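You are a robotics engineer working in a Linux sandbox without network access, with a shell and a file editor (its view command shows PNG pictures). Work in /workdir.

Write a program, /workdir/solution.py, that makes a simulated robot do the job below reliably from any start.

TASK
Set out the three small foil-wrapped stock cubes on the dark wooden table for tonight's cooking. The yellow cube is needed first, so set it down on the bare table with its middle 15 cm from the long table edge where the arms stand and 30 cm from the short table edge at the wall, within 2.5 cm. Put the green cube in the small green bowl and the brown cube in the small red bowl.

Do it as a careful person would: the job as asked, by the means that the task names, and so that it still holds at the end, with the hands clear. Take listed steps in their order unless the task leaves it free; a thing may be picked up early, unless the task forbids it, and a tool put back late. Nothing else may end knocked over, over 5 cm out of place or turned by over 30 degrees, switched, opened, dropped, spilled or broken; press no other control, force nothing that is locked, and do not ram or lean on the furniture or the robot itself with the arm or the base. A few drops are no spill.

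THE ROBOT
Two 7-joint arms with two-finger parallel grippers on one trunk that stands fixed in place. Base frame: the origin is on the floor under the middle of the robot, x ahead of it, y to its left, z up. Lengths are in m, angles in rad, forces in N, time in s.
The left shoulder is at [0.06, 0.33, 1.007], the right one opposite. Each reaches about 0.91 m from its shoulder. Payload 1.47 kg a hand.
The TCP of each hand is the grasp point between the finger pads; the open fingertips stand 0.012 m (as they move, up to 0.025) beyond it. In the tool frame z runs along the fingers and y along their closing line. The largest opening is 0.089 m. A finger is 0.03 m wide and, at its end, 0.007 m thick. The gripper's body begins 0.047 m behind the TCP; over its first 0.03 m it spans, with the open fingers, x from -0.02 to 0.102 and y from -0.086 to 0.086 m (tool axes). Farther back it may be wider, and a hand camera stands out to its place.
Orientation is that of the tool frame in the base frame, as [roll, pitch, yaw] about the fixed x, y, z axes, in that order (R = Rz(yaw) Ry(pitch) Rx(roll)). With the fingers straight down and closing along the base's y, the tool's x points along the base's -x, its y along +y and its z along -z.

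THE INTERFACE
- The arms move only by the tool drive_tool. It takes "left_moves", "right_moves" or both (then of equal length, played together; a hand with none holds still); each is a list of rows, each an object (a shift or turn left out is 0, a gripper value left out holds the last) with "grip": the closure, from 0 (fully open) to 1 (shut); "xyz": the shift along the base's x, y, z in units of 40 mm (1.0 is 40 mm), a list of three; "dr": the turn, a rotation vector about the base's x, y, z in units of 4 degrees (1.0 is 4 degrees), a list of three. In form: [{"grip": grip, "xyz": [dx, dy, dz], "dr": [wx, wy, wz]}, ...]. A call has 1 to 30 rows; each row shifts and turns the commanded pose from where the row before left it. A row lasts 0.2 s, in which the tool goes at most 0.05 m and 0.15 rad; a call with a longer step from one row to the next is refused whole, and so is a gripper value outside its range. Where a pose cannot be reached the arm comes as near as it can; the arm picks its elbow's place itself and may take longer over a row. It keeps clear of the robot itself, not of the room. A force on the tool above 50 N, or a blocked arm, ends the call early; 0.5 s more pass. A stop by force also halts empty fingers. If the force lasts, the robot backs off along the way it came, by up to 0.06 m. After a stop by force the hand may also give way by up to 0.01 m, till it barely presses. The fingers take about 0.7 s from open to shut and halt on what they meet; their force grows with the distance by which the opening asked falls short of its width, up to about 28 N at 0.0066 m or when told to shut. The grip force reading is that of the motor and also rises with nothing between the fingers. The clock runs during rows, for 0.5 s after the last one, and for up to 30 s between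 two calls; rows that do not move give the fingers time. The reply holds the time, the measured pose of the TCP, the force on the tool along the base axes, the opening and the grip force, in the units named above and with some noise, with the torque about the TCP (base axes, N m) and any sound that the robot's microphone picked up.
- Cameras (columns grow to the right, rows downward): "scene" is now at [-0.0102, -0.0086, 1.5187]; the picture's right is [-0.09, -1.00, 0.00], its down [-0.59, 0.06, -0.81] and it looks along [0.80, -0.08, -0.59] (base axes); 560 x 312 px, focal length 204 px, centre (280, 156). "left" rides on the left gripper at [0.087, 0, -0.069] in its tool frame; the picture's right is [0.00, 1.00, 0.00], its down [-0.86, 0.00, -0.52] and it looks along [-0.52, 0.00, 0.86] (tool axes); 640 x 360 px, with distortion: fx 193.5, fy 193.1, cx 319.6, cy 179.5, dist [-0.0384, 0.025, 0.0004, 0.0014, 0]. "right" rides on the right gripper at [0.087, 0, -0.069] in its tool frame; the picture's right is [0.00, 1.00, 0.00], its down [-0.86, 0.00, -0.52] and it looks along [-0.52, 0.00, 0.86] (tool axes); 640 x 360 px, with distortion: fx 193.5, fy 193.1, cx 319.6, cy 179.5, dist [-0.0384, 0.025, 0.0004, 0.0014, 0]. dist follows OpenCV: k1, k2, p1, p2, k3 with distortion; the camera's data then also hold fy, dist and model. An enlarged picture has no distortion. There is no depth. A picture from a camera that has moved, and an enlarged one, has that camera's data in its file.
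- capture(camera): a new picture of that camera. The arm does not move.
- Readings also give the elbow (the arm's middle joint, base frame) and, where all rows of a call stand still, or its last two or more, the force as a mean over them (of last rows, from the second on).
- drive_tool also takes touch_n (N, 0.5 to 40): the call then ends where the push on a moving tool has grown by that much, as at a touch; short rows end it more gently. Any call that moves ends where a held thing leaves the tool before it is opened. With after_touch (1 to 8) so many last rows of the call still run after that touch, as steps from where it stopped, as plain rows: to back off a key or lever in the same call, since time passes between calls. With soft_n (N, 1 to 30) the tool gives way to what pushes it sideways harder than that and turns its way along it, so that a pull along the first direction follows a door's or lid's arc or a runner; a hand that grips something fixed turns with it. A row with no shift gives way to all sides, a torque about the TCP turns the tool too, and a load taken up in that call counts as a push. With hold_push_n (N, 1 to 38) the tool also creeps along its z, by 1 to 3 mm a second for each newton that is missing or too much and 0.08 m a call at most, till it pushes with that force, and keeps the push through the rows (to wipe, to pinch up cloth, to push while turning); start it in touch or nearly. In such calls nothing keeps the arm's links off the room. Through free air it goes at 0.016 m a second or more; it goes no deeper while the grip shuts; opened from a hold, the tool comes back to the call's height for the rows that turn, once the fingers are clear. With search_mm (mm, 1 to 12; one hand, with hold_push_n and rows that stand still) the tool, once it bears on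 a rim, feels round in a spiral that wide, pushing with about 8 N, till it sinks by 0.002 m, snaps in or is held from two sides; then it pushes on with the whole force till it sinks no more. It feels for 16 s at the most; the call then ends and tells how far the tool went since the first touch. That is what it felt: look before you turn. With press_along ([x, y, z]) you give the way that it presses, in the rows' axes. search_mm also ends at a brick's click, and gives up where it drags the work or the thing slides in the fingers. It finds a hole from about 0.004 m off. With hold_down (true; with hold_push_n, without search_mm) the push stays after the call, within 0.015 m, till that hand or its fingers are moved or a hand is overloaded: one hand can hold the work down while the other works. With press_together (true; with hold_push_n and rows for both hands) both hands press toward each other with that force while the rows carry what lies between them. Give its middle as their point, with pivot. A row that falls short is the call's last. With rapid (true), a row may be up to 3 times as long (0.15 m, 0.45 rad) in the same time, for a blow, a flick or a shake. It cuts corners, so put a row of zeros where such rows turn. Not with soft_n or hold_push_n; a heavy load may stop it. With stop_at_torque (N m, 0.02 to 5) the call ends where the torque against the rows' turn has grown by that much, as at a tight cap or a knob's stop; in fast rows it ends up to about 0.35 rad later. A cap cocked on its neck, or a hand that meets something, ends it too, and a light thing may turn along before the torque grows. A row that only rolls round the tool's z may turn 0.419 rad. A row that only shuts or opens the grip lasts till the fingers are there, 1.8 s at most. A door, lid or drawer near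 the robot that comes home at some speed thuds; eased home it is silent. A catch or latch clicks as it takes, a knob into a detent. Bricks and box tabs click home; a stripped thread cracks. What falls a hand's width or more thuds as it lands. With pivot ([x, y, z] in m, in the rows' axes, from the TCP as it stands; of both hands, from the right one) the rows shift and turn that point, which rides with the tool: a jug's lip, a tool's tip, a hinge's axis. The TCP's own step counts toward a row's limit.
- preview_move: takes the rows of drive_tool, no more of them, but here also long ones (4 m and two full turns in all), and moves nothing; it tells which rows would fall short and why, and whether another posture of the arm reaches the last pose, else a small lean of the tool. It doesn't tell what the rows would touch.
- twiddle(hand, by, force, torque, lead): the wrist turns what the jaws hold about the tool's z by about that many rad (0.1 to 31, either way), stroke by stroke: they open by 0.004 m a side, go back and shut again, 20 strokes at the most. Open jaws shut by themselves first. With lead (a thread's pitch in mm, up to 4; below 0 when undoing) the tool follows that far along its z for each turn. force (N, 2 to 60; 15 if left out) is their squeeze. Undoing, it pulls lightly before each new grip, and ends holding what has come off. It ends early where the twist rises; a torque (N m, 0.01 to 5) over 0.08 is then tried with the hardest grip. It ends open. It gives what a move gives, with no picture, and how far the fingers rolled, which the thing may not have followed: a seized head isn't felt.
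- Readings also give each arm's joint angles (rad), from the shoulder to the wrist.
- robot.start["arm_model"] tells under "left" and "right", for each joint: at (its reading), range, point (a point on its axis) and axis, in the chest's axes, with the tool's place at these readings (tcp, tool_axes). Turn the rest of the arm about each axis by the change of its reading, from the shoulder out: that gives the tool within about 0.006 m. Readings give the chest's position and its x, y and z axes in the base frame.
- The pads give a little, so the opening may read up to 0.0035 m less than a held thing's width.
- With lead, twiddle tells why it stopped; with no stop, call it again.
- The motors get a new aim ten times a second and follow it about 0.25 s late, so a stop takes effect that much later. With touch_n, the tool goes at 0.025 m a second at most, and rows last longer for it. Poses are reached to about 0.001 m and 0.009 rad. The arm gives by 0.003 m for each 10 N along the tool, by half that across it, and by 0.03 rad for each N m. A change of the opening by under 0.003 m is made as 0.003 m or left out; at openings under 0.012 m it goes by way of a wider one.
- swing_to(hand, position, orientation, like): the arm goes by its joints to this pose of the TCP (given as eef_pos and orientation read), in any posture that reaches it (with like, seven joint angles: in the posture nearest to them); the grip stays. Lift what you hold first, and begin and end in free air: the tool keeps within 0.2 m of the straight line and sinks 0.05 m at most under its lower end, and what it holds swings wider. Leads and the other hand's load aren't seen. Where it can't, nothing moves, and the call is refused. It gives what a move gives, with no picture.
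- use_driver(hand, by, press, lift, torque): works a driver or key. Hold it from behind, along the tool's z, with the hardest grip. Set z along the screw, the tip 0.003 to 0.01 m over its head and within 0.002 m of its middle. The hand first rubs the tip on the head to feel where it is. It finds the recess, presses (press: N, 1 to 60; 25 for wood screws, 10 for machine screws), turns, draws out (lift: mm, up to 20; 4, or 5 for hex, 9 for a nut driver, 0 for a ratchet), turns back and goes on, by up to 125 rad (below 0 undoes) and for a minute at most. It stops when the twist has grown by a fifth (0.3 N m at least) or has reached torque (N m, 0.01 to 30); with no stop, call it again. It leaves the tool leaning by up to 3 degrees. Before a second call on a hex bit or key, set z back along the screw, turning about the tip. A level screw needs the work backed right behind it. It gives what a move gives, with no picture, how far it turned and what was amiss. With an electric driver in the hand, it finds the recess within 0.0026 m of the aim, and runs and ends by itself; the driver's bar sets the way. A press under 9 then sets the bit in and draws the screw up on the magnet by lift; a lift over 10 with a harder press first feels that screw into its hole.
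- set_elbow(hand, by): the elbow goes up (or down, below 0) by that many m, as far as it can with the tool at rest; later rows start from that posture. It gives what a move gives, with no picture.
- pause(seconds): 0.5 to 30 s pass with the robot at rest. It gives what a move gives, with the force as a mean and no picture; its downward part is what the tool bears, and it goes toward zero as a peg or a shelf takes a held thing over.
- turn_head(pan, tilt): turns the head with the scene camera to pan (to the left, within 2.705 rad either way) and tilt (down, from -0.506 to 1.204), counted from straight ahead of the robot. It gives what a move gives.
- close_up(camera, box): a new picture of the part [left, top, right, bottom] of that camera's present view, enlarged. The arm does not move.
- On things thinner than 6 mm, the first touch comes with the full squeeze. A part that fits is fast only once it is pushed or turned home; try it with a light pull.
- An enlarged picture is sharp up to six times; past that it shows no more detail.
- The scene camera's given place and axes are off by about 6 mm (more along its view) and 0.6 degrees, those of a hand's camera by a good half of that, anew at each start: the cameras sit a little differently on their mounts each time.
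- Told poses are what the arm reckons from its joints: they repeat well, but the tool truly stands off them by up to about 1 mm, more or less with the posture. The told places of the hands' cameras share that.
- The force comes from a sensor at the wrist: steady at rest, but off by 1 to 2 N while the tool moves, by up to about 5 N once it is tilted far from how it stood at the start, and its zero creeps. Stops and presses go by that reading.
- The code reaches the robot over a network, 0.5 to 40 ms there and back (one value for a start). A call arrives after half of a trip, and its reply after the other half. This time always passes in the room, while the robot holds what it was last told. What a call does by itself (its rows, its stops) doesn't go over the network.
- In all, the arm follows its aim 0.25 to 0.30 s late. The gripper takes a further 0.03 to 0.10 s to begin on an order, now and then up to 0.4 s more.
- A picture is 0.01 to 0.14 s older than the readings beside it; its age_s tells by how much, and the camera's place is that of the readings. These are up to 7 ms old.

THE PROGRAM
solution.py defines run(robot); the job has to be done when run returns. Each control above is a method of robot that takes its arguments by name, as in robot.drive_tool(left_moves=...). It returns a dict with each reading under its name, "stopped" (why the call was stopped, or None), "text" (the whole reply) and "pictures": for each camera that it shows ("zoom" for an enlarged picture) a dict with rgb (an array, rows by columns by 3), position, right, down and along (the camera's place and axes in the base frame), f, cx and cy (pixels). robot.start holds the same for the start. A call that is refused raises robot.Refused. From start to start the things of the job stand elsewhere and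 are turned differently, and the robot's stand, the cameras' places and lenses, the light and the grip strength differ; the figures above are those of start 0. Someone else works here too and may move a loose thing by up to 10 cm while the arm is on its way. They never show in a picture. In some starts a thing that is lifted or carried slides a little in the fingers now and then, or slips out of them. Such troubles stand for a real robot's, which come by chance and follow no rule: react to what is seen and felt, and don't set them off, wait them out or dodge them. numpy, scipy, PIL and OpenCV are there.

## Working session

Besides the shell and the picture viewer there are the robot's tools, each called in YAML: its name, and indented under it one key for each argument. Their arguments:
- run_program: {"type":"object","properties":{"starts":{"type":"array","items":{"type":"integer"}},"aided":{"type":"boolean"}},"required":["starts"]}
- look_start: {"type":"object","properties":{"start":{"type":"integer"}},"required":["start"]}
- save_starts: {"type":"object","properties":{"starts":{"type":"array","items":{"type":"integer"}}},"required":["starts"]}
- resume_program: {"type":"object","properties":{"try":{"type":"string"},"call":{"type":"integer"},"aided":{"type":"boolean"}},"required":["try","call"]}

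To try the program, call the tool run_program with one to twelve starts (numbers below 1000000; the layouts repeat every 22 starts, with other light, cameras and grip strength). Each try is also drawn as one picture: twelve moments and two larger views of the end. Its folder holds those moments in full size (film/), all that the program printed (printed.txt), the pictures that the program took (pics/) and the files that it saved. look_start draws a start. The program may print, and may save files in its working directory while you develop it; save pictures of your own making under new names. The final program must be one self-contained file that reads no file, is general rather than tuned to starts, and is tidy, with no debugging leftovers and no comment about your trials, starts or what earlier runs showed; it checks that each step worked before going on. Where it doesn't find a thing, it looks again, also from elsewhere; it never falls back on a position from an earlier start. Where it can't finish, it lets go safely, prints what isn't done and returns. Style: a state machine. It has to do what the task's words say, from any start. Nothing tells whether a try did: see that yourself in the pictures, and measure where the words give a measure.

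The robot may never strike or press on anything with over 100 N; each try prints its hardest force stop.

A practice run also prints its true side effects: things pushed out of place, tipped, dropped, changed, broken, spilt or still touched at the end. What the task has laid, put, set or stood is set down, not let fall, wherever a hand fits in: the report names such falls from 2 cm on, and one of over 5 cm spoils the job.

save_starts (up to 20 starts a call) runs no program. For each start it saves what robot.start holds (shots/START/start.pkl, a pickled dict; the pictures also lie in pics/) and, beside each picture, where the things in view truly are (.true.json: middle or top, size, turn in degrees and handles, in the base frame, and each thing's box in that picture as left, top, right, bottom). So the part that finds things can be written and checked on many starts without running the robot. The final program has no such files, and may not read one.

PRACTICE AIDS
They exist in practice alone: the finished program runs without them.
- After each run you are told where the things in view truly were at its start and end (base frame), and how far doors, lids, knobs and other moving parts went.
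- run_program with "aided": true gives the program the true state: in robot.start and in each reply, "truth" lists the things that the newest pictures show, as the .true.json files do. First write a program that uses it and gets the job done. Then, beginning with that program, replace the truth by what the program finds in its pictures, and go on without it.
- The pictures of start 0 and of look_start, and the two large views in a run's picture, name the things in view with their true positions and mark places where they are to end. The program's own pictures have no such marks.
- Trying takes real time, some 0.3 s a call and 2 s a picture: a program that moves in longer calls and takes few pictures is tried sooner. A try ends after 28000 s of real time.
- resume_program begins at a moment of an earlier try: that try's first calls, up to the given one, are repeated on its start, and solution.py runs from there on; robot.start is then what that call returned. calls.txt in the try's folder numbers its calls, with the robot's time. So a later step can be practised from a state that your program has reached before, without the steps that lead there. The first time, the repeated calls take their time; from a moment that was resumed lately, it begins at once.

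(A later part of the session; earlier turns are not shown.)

run_program:
  starts: [13002,14016,15008,16022,17014,18006,19020,20012,21004,22018,23010,777777]
  aided: false

```text
start 13002: the program ran to its end; ended at 120 s after 87 calls; force stops 0; side effects: none; picture: runs/022_start13002/film.png
truly, at the start (base frame, m): chicken stock cube middle [0.499, -0.077, 0.917], turned 94.0 degrees; edge of the table top [0.59, -0.25, 0.91], turned 180.0 degrees; vegetable stock cube middle [0.517, -0.262, 0.917], turned -17.0 degrees; bowl top [0.629, -0.009, 0.916], turned -83.0 degrees; beef stock cube middle [0.468, 0.032, 0.917], turned -34.0 degrees; bowl top [0.53, 0.21, 0.916], turned -125.0 degrees; prep bowl middle [0.53, 0.21, 0.931], turned -125.0 degrees; prep bowl middle [0.629, -0.009, 0.931], turned -83.0 degrees
truly, at the end (base frame, m): chicken stock cube middle [0.6, -0.247, 0.917], turned 90.0 degrees; edge of the table top [0.59, -0.25, 0.91], turned 180.0 degrees; vegetable stock cube middle [0.63, -0.01, 0.923], turned -107.0 degrees; bowl top [0.629, -0.009, 0.916], turned -83.0 degrees; beef stock cube middle [0.532, 0.217, 0.923], turned -29.0 degrees; bowl top [0.53, 0.214, 0.916], turned -125.0 degrees; prep bowl middle [0.53, 0.214, 0.931], turned -125.0 degrees; orange half middle [0.85, -0.463, 0.932], turned -180.0 degrees; orange half middle [0.85, -0.398, 0.932], turned -180.0 degrees; fruit plate middle [0.85, -0.43, 0.918], turned -154.0 degrees; dark roast coffee pod middle [0.74, 0.46, 0.932], turned 180.0 degrees; sponge middle [0.77, -0.1, 0.926]
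truly, parts that move: ceiling light switch rocker turns from -7 (shut) to 7 (open) degrees: 7 at the start, 7 to 7 on the way, 7 at the end
Done: the yellow cube is on its spot.
Done: the green cube is in the green bowl.
Done: the brown cube is in the red bowl.

start 14016: the program ran to its end; ended at 114 s after 83 calls; force stops 0; side effects: none; picture: runs/022_start14016/film.png
truly, at the start (base frame, m): chicken stock cube middle [0.464, 0.128, 0.917], turned 71.0 degrees; edge of the table top [0.59, -0.15, 0.91], turned 180.0 degrees; vegetable stock cube middle [0.478, -0.081, 0.917], turned -105.0 degrees; bowl top [0.624, -0.017, 0.916], turned -88.0 degrees; beef stock cube middle [0.583, 0.186, 0.917], turned -74.0 degrees; bowl top [0.573, 0.392, 0.916], turned -21.0 degrees; prep bowl middle [0.624, -0.017, 0.931], turned -88.0 degrees; prep bowl middle [0.573, 0.392, 0.931], turned -21.0 degrees; ceiling light switch rocker middle [0.29, -0.561, 1.243], turned to 7.0 degrees (shut -7.0, open 7.0)
truly, at the end (base frame, m): chicken stock cube middle [0.599, -0.148, 0.917], turned 75.0 degrees; edge of the table top [0.59, -0.15, 0.91], turned 180.0 degrees; vegetable stock cube middle [0.623, -0.011, 0.923], turned -105.0 degrees; bowl top [0.623, -0.014, 0.916], turned -87.0 degrees; beef stock cube middle [0.573, 0.386, 0.923], turned -76.0 degrees; bowl top [0.573, 0.39, 0.916], turned -22.0 degrees; prep bowl middle [0.573, 0.39, 0.931], turned -22.0 degrees; orange half middle [0.85, -0.363, 0.932], turned -180.0 degrees; orange half middle [0.85, -0.298, 0.932], turned -180.0 degrees; fruit plate middle [0.85, -0.33, 0.918], turned -154.0 degrees; prep bowl middle [0.623, -0.014, 0.931], turned -87.0 degrees;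 sponge middle [0.77, 0.0, 0.926]
truly, parts that move: ceiling light switch rocker turns from -7 (shut) to 7 (open) degrees: 7 at the start, 7 to 7 on the way, 7 at the end; twine drawer slides from 0 (shut) to 98 (open) mm: 0 at the start, 0 to 0 on the way, 0 at the end
Done: the yellow cube is on its spot.
Done: the green cube is in the green bowl.
Done: the brown cube is in the red bowl.

start 15008: the program ran to its end; ended at 119 s after 83 calls; force stops 0; side effects: none; picture: runs/022_start15008/film.png
truly, at the start (base frame, m): chicken stock cube middle [0.538, -0.027, 0.917], turned 166.0 degrees; edge of the table top [0.64, -0.2, 0.91], turned 180.0 degrees; vegetable stock cube middle [0.562, -0.108, 0.917], turned 78.0 degrees; bowl top [0.721, -0.163, 0.916], turned -89.0 degrees; beef stock cube middle [0.735, -0.003, 0.917], turned 29.0 degrees; bowl top [0.736, 0.092, 0.916], turned -14.0 degrees
truly, at the end (base frame, m): chicken stock cube middle [0.652, -0.198, 0.917], turned 120.0 degrees; edge of the table top [0.64, -0.2, 0.91], turned 180.0 degrees; vegetable stock cube middle [0.716, -0.162, 0.923], turned 150.0 degrees; bowl top [0.719, -0.163, 0.916], turned -89.0 degrees; beef stock cube middle [0.73, 0.094, 0.923], turned 29.0 degrees; bowl top [0.735, 0.091, 0.916], turned -15.0 degrees; prep bowl middle [0.719, -0.163, 0.931], turned -89.0 degrees; orange half middle [0.9, -0.413, 0.932], turned -180.0 degrees; orange half middle [0.9, -0.348, 0.932], turned -180.0 degrees; fruit plate middle [0.9, -0.38, 0.918], turned -154.0 degrees; sponge middle [0.82, -0.05, 0.926]
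Done: the yellow cube is on its spot.
Done: the green cube is in the green bowl.
Done: the brown cube is in the red bowl.

start 16022: the program ran to its end; ended at 109 s after 81 calls; force stops 0; side effects: none; picture: runs/022_start16022/film.png
truly, at the start (base frame, m): chicken stock cube middle [0.589, 0.031, 0.917], turned 168.0 degrees; edge of the table top [0.59, -0.15, 0.91], turned 180.0 degrees; vegetable stock cube middle [0.535, 0.009, 0.917], turned -140.0 degrees; bowl top [0.498, -0.099, 0.916], turned 29.0 degrees; beef stock cube middle [0.713, 0.108, 0.917], turned -170.0 degrees; bowl top [0.63, 0.374, 0.916], turned -175.0 degrees; prep bowl middle [0.498, -0.099, 0.931], turned 29.0 degrees; prep bowl middle [0.63, 0.374, 0.931], turned -175.0 degrees; ceiling light switch rocker middle [0.29, -0.561, 1.243], turned to 7.0 degrees (shut -7.0, open 7.0)
truly, at the end (base frame, m): chicken stock cube middle [0.603, -0.144, 0.917], turned 165.0 degrees; edge of the table top [0.59, -0.15, 0.91], turned 180.0 degrees; vegetable stock cube middle [0.49, -0.102, 0.923], turned -136.0 degrees; bowl top [0.494, -0.099, 0.916], turned 26.0 degrees; beef stock cube middle [0.625, 0.371, 0.923], turned -150.0 degrees; bowl top [0.63, 0.374, 0.916], turned -175.0 degrees; prep bowl middle [0.494, -0.099, 0.931], turned 26.0 degrees; prep bowl middle [0.63, 0.374, 0.931], turned -175.0 degrees; orange half middle [0.85, -0.363, 0.932], turned -180.0 degrees; orange half middle [0.85, -0.298, 0.932], turned -180.0 degrees; fruit plate middle [0.85, -0.33, 0.918], turned -154.0 degrees; sponge middle [0.77, 0.0, 0.926]
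truly, parts that move: ceiling light switch rocker turns from -7 (shut) to 7 (open) degrees: 7 at the start, 7 to 7 on the way, 7 at the end
Done: the yellow cube is on its spot.
Done: the green cube is in the green bowl.
Done: the brown cube is in the red bowl.

start 17014: the program ran to its end; ended at 111 s after 80 calls; force stops 0; side effects: none; picture: runs/022_start17014/film.png
truly, at the start (base frame, m): chicken stock cube middle [0.665, -0.073, 0.917], turned 88.0 degrees; edge of the table top [0.64, -0.2, 0.91], turned 180.0 degrees; vegetable stock cube middle [0.54, -0.097, 0.917], turned -155.0 degrees; bowl top [0.711, 0.08, 0.916], turned -19.0 degrees; beef stock cube middle [0.542, 0.069, 0.917], turned 59.0 degrees; bowl top [0.625, 0.3, 0.916], turned 122.0 degrees; prep bowl middle [0.625, 0.3, 0.931], turned 122.0 degrees; prep bowl middle [0.711, 0.08, 0.931], turned -19.0 degrees
truly, at the end (base frame, m): chicken stock cube middle [0.652, -0.201, 0.917], turned 75.0 degrees; edge of the table top [0.64, -0.2, 0.91], turned 180.0 degrees; vegetable stock cube middle [0.709, 0.077, 0.923], turned -180.0 degrees; bowl top [0.711, 0.079, 0.916], turned -18.0 degrees; beef stock cube middle [0.62, 0.295, 0.923], turned 59.0 degrees; bowl top [0.623, 0.298, 0.916], turned 120.0 degrees; orange half middle [0.9, -0.413, 0.932], turned -180.0 degrees; prep bowl middle [0.623, 0.298, 0.931], turned 120.0 degrees; orange half middle [0.9, -0.348, 0.932], turned -180.0 degrees; fruit plate middle [0.9, -0.38, 0.918], turned -154.0 degrees
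Done: the yellow cube is on its spot.
Done: the green cube is in the green bowl.
Done: the brown cube is in the red bowl.

start 18006: the program ran to its end; ended at 117 s after 81 calls; force stops 0; side effects: none; picture: runs/022_start18006/film.png
truly, at the start (base frame, m): chicken stock cube middle [0.467, 0.056, 0.917], turned -126.0 degrees; edge of the table top [0.59, -0.2, 0.91], turned 180.0 degrees; vegetable stock cube middle [0.521, -0.09, 0.917], turned 67.0 degrees; bowl top [0.765, -0.166, 0.916], turned 169.0 degrees; beef stock cube middle [0.479, 0.166, 0.917], turned -83.0 degrees; bowl top [0.62, -0.011, 0.916], turned -169.0 degrees; prep bowl middle [0.62, -0.011, 0.931], turned -169.0 degrees
truly, at the end (base frame, m): chicken stock cube middle [0.603, -0.199, 0.917], turned -120.0 degrees; edge of the table top [0.59, -0.2, 0.91], turned 180.0 degrees; vegetable stock cube middle [0.763, -0.166, 0.923], turned -134.0 degrees; bowl top [0.764, -0.166, 0.916], turned 169.0 degrees; beef stock cube middle [0.623, -0.017, 0.923], turned -88.0 degrees; bowl top [0.622, -0.012, 0.916], turned -167.0 degrees; orange half middle [0.85, -0.413, 0.932], turned -180.0 degrees; prep bowl middle [0.764, -0.166, 0.931], turned 169.0 degrees; orange half middle [0.85, -0.348, 0.932], turned -180.0 degrees; fruit plate middle [0.85, -0.38, 0.918], turned -154.0 degrees; prep bowl middle [0.622, -0.012, 0.931], turned -167.0 degrees; twine drawer middle [0.614, -0.542, 1.455], slid to 0.0 (shut 0.0, open 0.098); sponge middle [0.77, -0.05, 0.926]; dark roast coffee pod middle [0.74, 0.51, 0.932], turned 180.0 degrees
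truly, parts that move: twine drawer slides from 0 (shut) to 98 (open) mm: 0 at the start, 0 to 0 on the way, 0 at the end
Done: the yellow cube is on its spot.
Done: the green cube is in the green bowl.
Done: the brown cube is in the red bowl.

start 19020: the program ran to its end; ended at 116 s after 81 calls; force stops 0; side effects: none; picture: runs/022_start19020/film.png
truly, at the start (base frame, m): chicken stock cube middle [0.539, 0.083, 0.917], turned 108.0 degrees; edge of the table top [0.59, -0.2, 0.91], turned 180.0 degrees; vegetable stock cube middle [0.466, 0.015, 0.917], turned -48.0 degrees; bowl top [0.651, 0.014, 0.916], turned 34.0 degrees; beef stock cube middle [0.667, 0.235, 0.917], turned -123.0 degrees; bowl top [0.586, 0.247, 0.916], turned -95.0 degrees; prep bowl middle [0.586, 0.247, 0.931], turned -95.0 degrees; prep bowl middle [0.651, 0.014, 0.931], turned 34.0 degrees
truly, at the end (base frame, m): chicken stock cube middle [0.595, -0.203, 0.917], turned 105.0 degrees; edge of the table top [0.59, -0.2, 0.91], turned 180.0 degrees; vegetable stock cube middle [0.653, 0.002, 0.923], turned -163.0 degrees; bowl top [0.651, 0.007, 0.916], turned 37.0 degrees; beef stock cube middle [0.592, 0.238, 0.923], turned -126.0 degrees; bowl top [0.589, 0.242, 0.916], turned -99.0 degrees; prep bowl middle [0.589, 0.242, 0.931], turned -99.0 degrees; orange half middle [0.85, -0.413, 0.932], turned -180.0 degrees; fruit plate middle [0.85, -0.38, 0.918], turned -154.0 degrees; orange half middle [0.85, -0.348, 0.932], turned -180.0 degrees; dark roast coffee pod middle [0.74, 0.51, 0.932], turned 180.0 degrees; twine drawer middle [0.614, -0.542, 1.455], slid to 0.0 (shut 0.0, open 0.098)
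truly, parts that move: twine drawer slides from 0 (shut) to 98 (open) mm: 0 at the start, 0 to 0 on the way, 0 at the end
Done: the yellow cube is on its spot.
Done: the green cube is in the green bowl.
Done: the brown cube is in the red bowl.

start 20012: the program ran to its end; ended at 118 s after 81 calls; force stops 0; side effects: none; picture: runs/022_start20012/film.png
truly, at the start (base frame, m): chicken stock cube middle [0.488, 0.113, 0.917], turned -162.0 degrees; edge of the table top [0.59, -0.2, 0.91], turned 180.0 degrees; vegetable stock cube middle [0.537, 0.05, 0.917], turned -171.0 degrees; bowl top [0.654, -0.106, 0.916], turned -5.0 degrees; beef stock cube middle [0.584, 0.243, 0.917], turned -4.0 degrees; bowl top [0.647, 0.156, 0.916], turned 122.0 degrees; prep bowl middle [0.654, -0.106, 0.931], turned -5.0 degrees
truly, at the end (base frame, m): chicken stock cube middle [0.604, -0.198, 0.917], turned -165.0 degrees; edge of the table top [0.59, -0.2, 0.91], turned 180.0 degrees; vegetable stock cube middle [0.649, -0.104, 0.923], turned 179.0 degrees; bowl top [0.651, -0.105, 0.916], turned -7.0 degrees; beef stock cube middle [0.65, 0.153, 0.923], turned -2.0 degrees; bowl top [0.648, 0.154, 0.916], turned 120.0 degrees; prep bowl middle [0.651, -0.105, 0.931], turned -7.0 degrees; orange half middle [0.85, -0.413, 0.932], turned -180.0 degrees; orange half middle [0.85, -0.348, 0.932], turned -180.0 degrees; fruit plate middle [0.85, -0.38, 0.918], turned -154.0 degrees; dark roast coffee pod middle [0.74, 0.51, 0.932], turned 180.0 degrees; sponge middle [0.77, -0.05, 0.926]; prep bowl middle [0.648, 0.154, 0.931], turned 120.0 degrees
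truly, parts that move: twine drawer slides from 0 (shut) to 98 (open) mm: 0 at the start, 0 to 0 on the way, 0 at the end
Done: the yellow cube is on its spot.
Done: the green cube is in the green bowl.
Done: the brown cube is in the red bowl.

start 21004: the program ran to its end; ended at 111 s after 80 calls; force stops 0; side effects: none; picture: runs/022_start21004/film.png
truly, at the start (base frame, m): chicken stock cube middle [0.478, 0.072, 0.917], turned -55.0 degrees; edge of the table top [0.59, -0.2, 0.91], turned -180.0 degrees; vegetable stock cube middle [0.533, -0.122, 0.917], turned 172.0 degrees; bowl top [0.576, -0.019, 0.916], turned -20.0 degrees; beef stock cube middle [0.481, 0.139, 0.917], turned 41.0 degrees; bowl top [0.596, 0.217, 0.916], turned 167.0 degrees; prep bowl middle [0.596, 0.217, 0.931], turned 167.0 degrees; prep bowl middle [0.576, -0.019, 0.931], turned -20.0 degrees
truly, at the end (base frame, m): chicken stock cube middle [0.607, -0.201, 0.917], turned -60.0 degrees; edge of the table top [0.59, -0.2, 0.91], turned -180.0 degrees; vegetable stock cube middle [0.572, -0.014, 0.923], turned 163.0 degrees; bowl top [0.576, -0.017, 0.916], turned -22.0 degrees; beef stock cube middle [0.588, 0.211, 0.923], turned 45.0 degrees; bowl top [0.594, 0.216, 0.916], turned 165.0 degrees; orange half middle [0.85, -0.413, 0.932], turned -180.0 degrees; orange half middle [0.85, -0.347, 0.932], turned -180.0 degrees; fruit plate middle [0.85, -0.38, 0.918], turned -154.0 degrees; prep bowl middle [0.594, 0.216, 0.931], turned 165.0 degrees; prep bowl middle [0.576, -0.017, 0.931], turned -22.0 degrees; dark roast coffee pod middle [0.74, 0.51, 0.932], turned 180.0 degrees; sponge middle [0.77, -0.05, 0.926]
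Done: the yellow cube is on its spot.
Done: the green cube is in the green bowl.
Done: the brown cube is in the red bowl.

start 22018: the program ran to its end; ended at 112 s after 80 calls; force stops 0; side effects: none; picture: runs/022_start22018/film.png
truly, at the start (base frame, m): chicken stock cube middle [0.508, 0.03, 0.917], turned -153.0 degrees; edge of the table top [0.59, -0.2, 0.91], turned 180.0 degrees; vegetable stock cube middle [0.466, -0.043, 0.917], turned 120.0 degrees; bowl top [0.517, 0.12, 0.916], turned 35.0 degrees; beef stock cube middle [0.626, 0.212, 0.917], turned 65.0 degrees; bowl top [0.634, -0.044, 0.916], turned 67.0 degrees; prep bowl middle [0.634, -0.044, 0.931], turned 67.0 degrees; prep bowl middle [0.517, 0.12, 0.931], turned 35.0 degrees
truly, at the end (base frame, m): chicken stock cube middle [0.601, -0.195, 0.917], turned -150.0 degrees; edge of the table top [0.59, -0.2, 0.91], turned 180.0 degrees; vegetable stock cube middle [0.513, 0.123, 0.923], turned 120.0 degrees; bowl top [0.514, 0.12, 0.916], turned 38.0 degrees; beef stock cube middle [0.627, -0.046, 0.923], turned 1.0 degrees; bowl top [0.631, -0.046, 0.916], turned 68.0 degrees; orange half middle [0.85, -0.413, 0.932], turned -180.0 degrees; orange half middle [0.85, -0.348, 0.932], turned -180.0 degrees; fruit plate middle [0.85, -0.38, 0.918], turned -154.0 degrees; prep bowl middle [0.631, -0.046, 0.931], turned 68.0 degrees; prep bowl middle [0.514, 0.12, 0.931], turned 38.0 degrees; dark roast coffee pod middle [0.74, 0.51, 0.932], turned 180.0 degrees; sponge middle [0.77, -0.05, 0.926]
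Done: the yellow cube is on its spot.
Done: the green cube is in the green bowl.
Done: the brown cube is in the red bowl.

start 23010: the program ran to its end; ended at 118 s after 80 calls; force stops 0; side effects: none; picture: runs/022_start23010/film.png
truly, at the start (base frame, m): chicken stock cube middle [0.539, -0.012, 0.917], turned 81.0 degrees; edge of the table top [0.59, -0.2, 0.91], turned 180.0 degrees; vegetable stock cube middle [0.476, -0.096, 0.917], turned -28.0 degrees; bowl top [0.641, -0.123, 0.916], turned 6.0 degrees; beef stock cube middle [0.579, 0.115, 0.917], turned 83.0 degrees; bowl top [0.687, 0.1, 0.916], turned 40.0 degrees
truly, at the end (base frame, m): chicken stock cube middle [0.602, -0.201, 0.917], turned 75.0 degrees; edge of the table top [0.59, -0.2, 0.91], turned 180.0 degrees; vegetable stock cube middle [0.637, -0.12, 0.923], turned -30.0 degrees; bowl top [0.64, -0.122, 0.916], turned 6.0 degrees; beef stock cube middle [0.682, 0.093, 0.923], turned 18.0 degrees; bowl top [0.684, 0.094, 0.916], turned 42.0 degrees; prep bowl middle [0.64, -0.122, 0.931], turned 6.0 degrees; orange half middle [0.85, -0.413, 0.932], turned -180.0 degrees; orange half middle [0.85, -0.348, 0.932], turned -180.0 degrees; fruit plate middle [0.85, -0.38, 0.918], turned -154.0 degrees; dark roast coffee pod middle [0.74, 0.51, 0.932], turned 180.0 degrees
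Done: the yellow cube is on its spot.
Done: the green cube is in the green bowl.
Done: the brown cube is in the red bowl.

start 777777: the program ran to its end; ended at 112 s after 80 calls; force stops 0; side effects: none; picture: runs/022_start777777/film.png
truly, at the start (base frame, m): chicken stock cube middle [0.564, -0.084, 0.917], turned 17.0 degrees; edge of the table top [0.59, -0.25, 0.91], turned -180.0 degrees; vegetable stock cube middle [0.522, -0.219, 0.917], turned 171.0 degrees; bowl top [0.66, -0.07, 0.916], turned -180.0 degrees; beef stock cube middle [0.573, 0.064, 0.917], turned 52.0 degrees; bowl top [0.51, 0.224, 0.916], turned -179.0 degrees; prep bowl middle [0.51, 0.224, 0.931], turned -179.0 degrees; prep bowl middle [0.66, -0.07, 0.931], turned -180.0 degrees
truly, at the end (base frame, m): chicken stock cube middle [0.601, -0.245, 0.917], turned 15.0 degrees; edge of the table top [0.59, -0.25, 0.91], turned -180.0 degrees; vegetable stock cube middle [0.666, -0.07, 0.923], turned -136.0 degrees; bowl top [0.662, -0.07, 0.916], turned 179.0 degrees; beef stock cube middle [0.51, 0.214, 0.923], turned 47.0 degrees; bowl top [0.511, 0.219, 0.916], turned -176.0 degrees; prep bowl middle [0.511, 0.219, 0.931], turned -176.0 degrees; orange half middle [0.85, -0.463, 0.932], turned -180.0 degrees; orange half middle [0.85, -0.397, 0.932], turned -180.0 degrees; fruit plate middle [0.85, -0.43, 0.918], turned -154.0 degrees; prep bowl middle [0.662, -0.07, 0.931], turned 179.0 degrees; dark roast coffee pod middle [0.74, 0.46, 0.932], turned 180.0 degrees; sponge middle [0.77, -0.1, 0.926]
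Done: the yellow cube is on its spot.
Done: the green cube is in the green bowl.
Done: the brown cube is in the red bowl.
```

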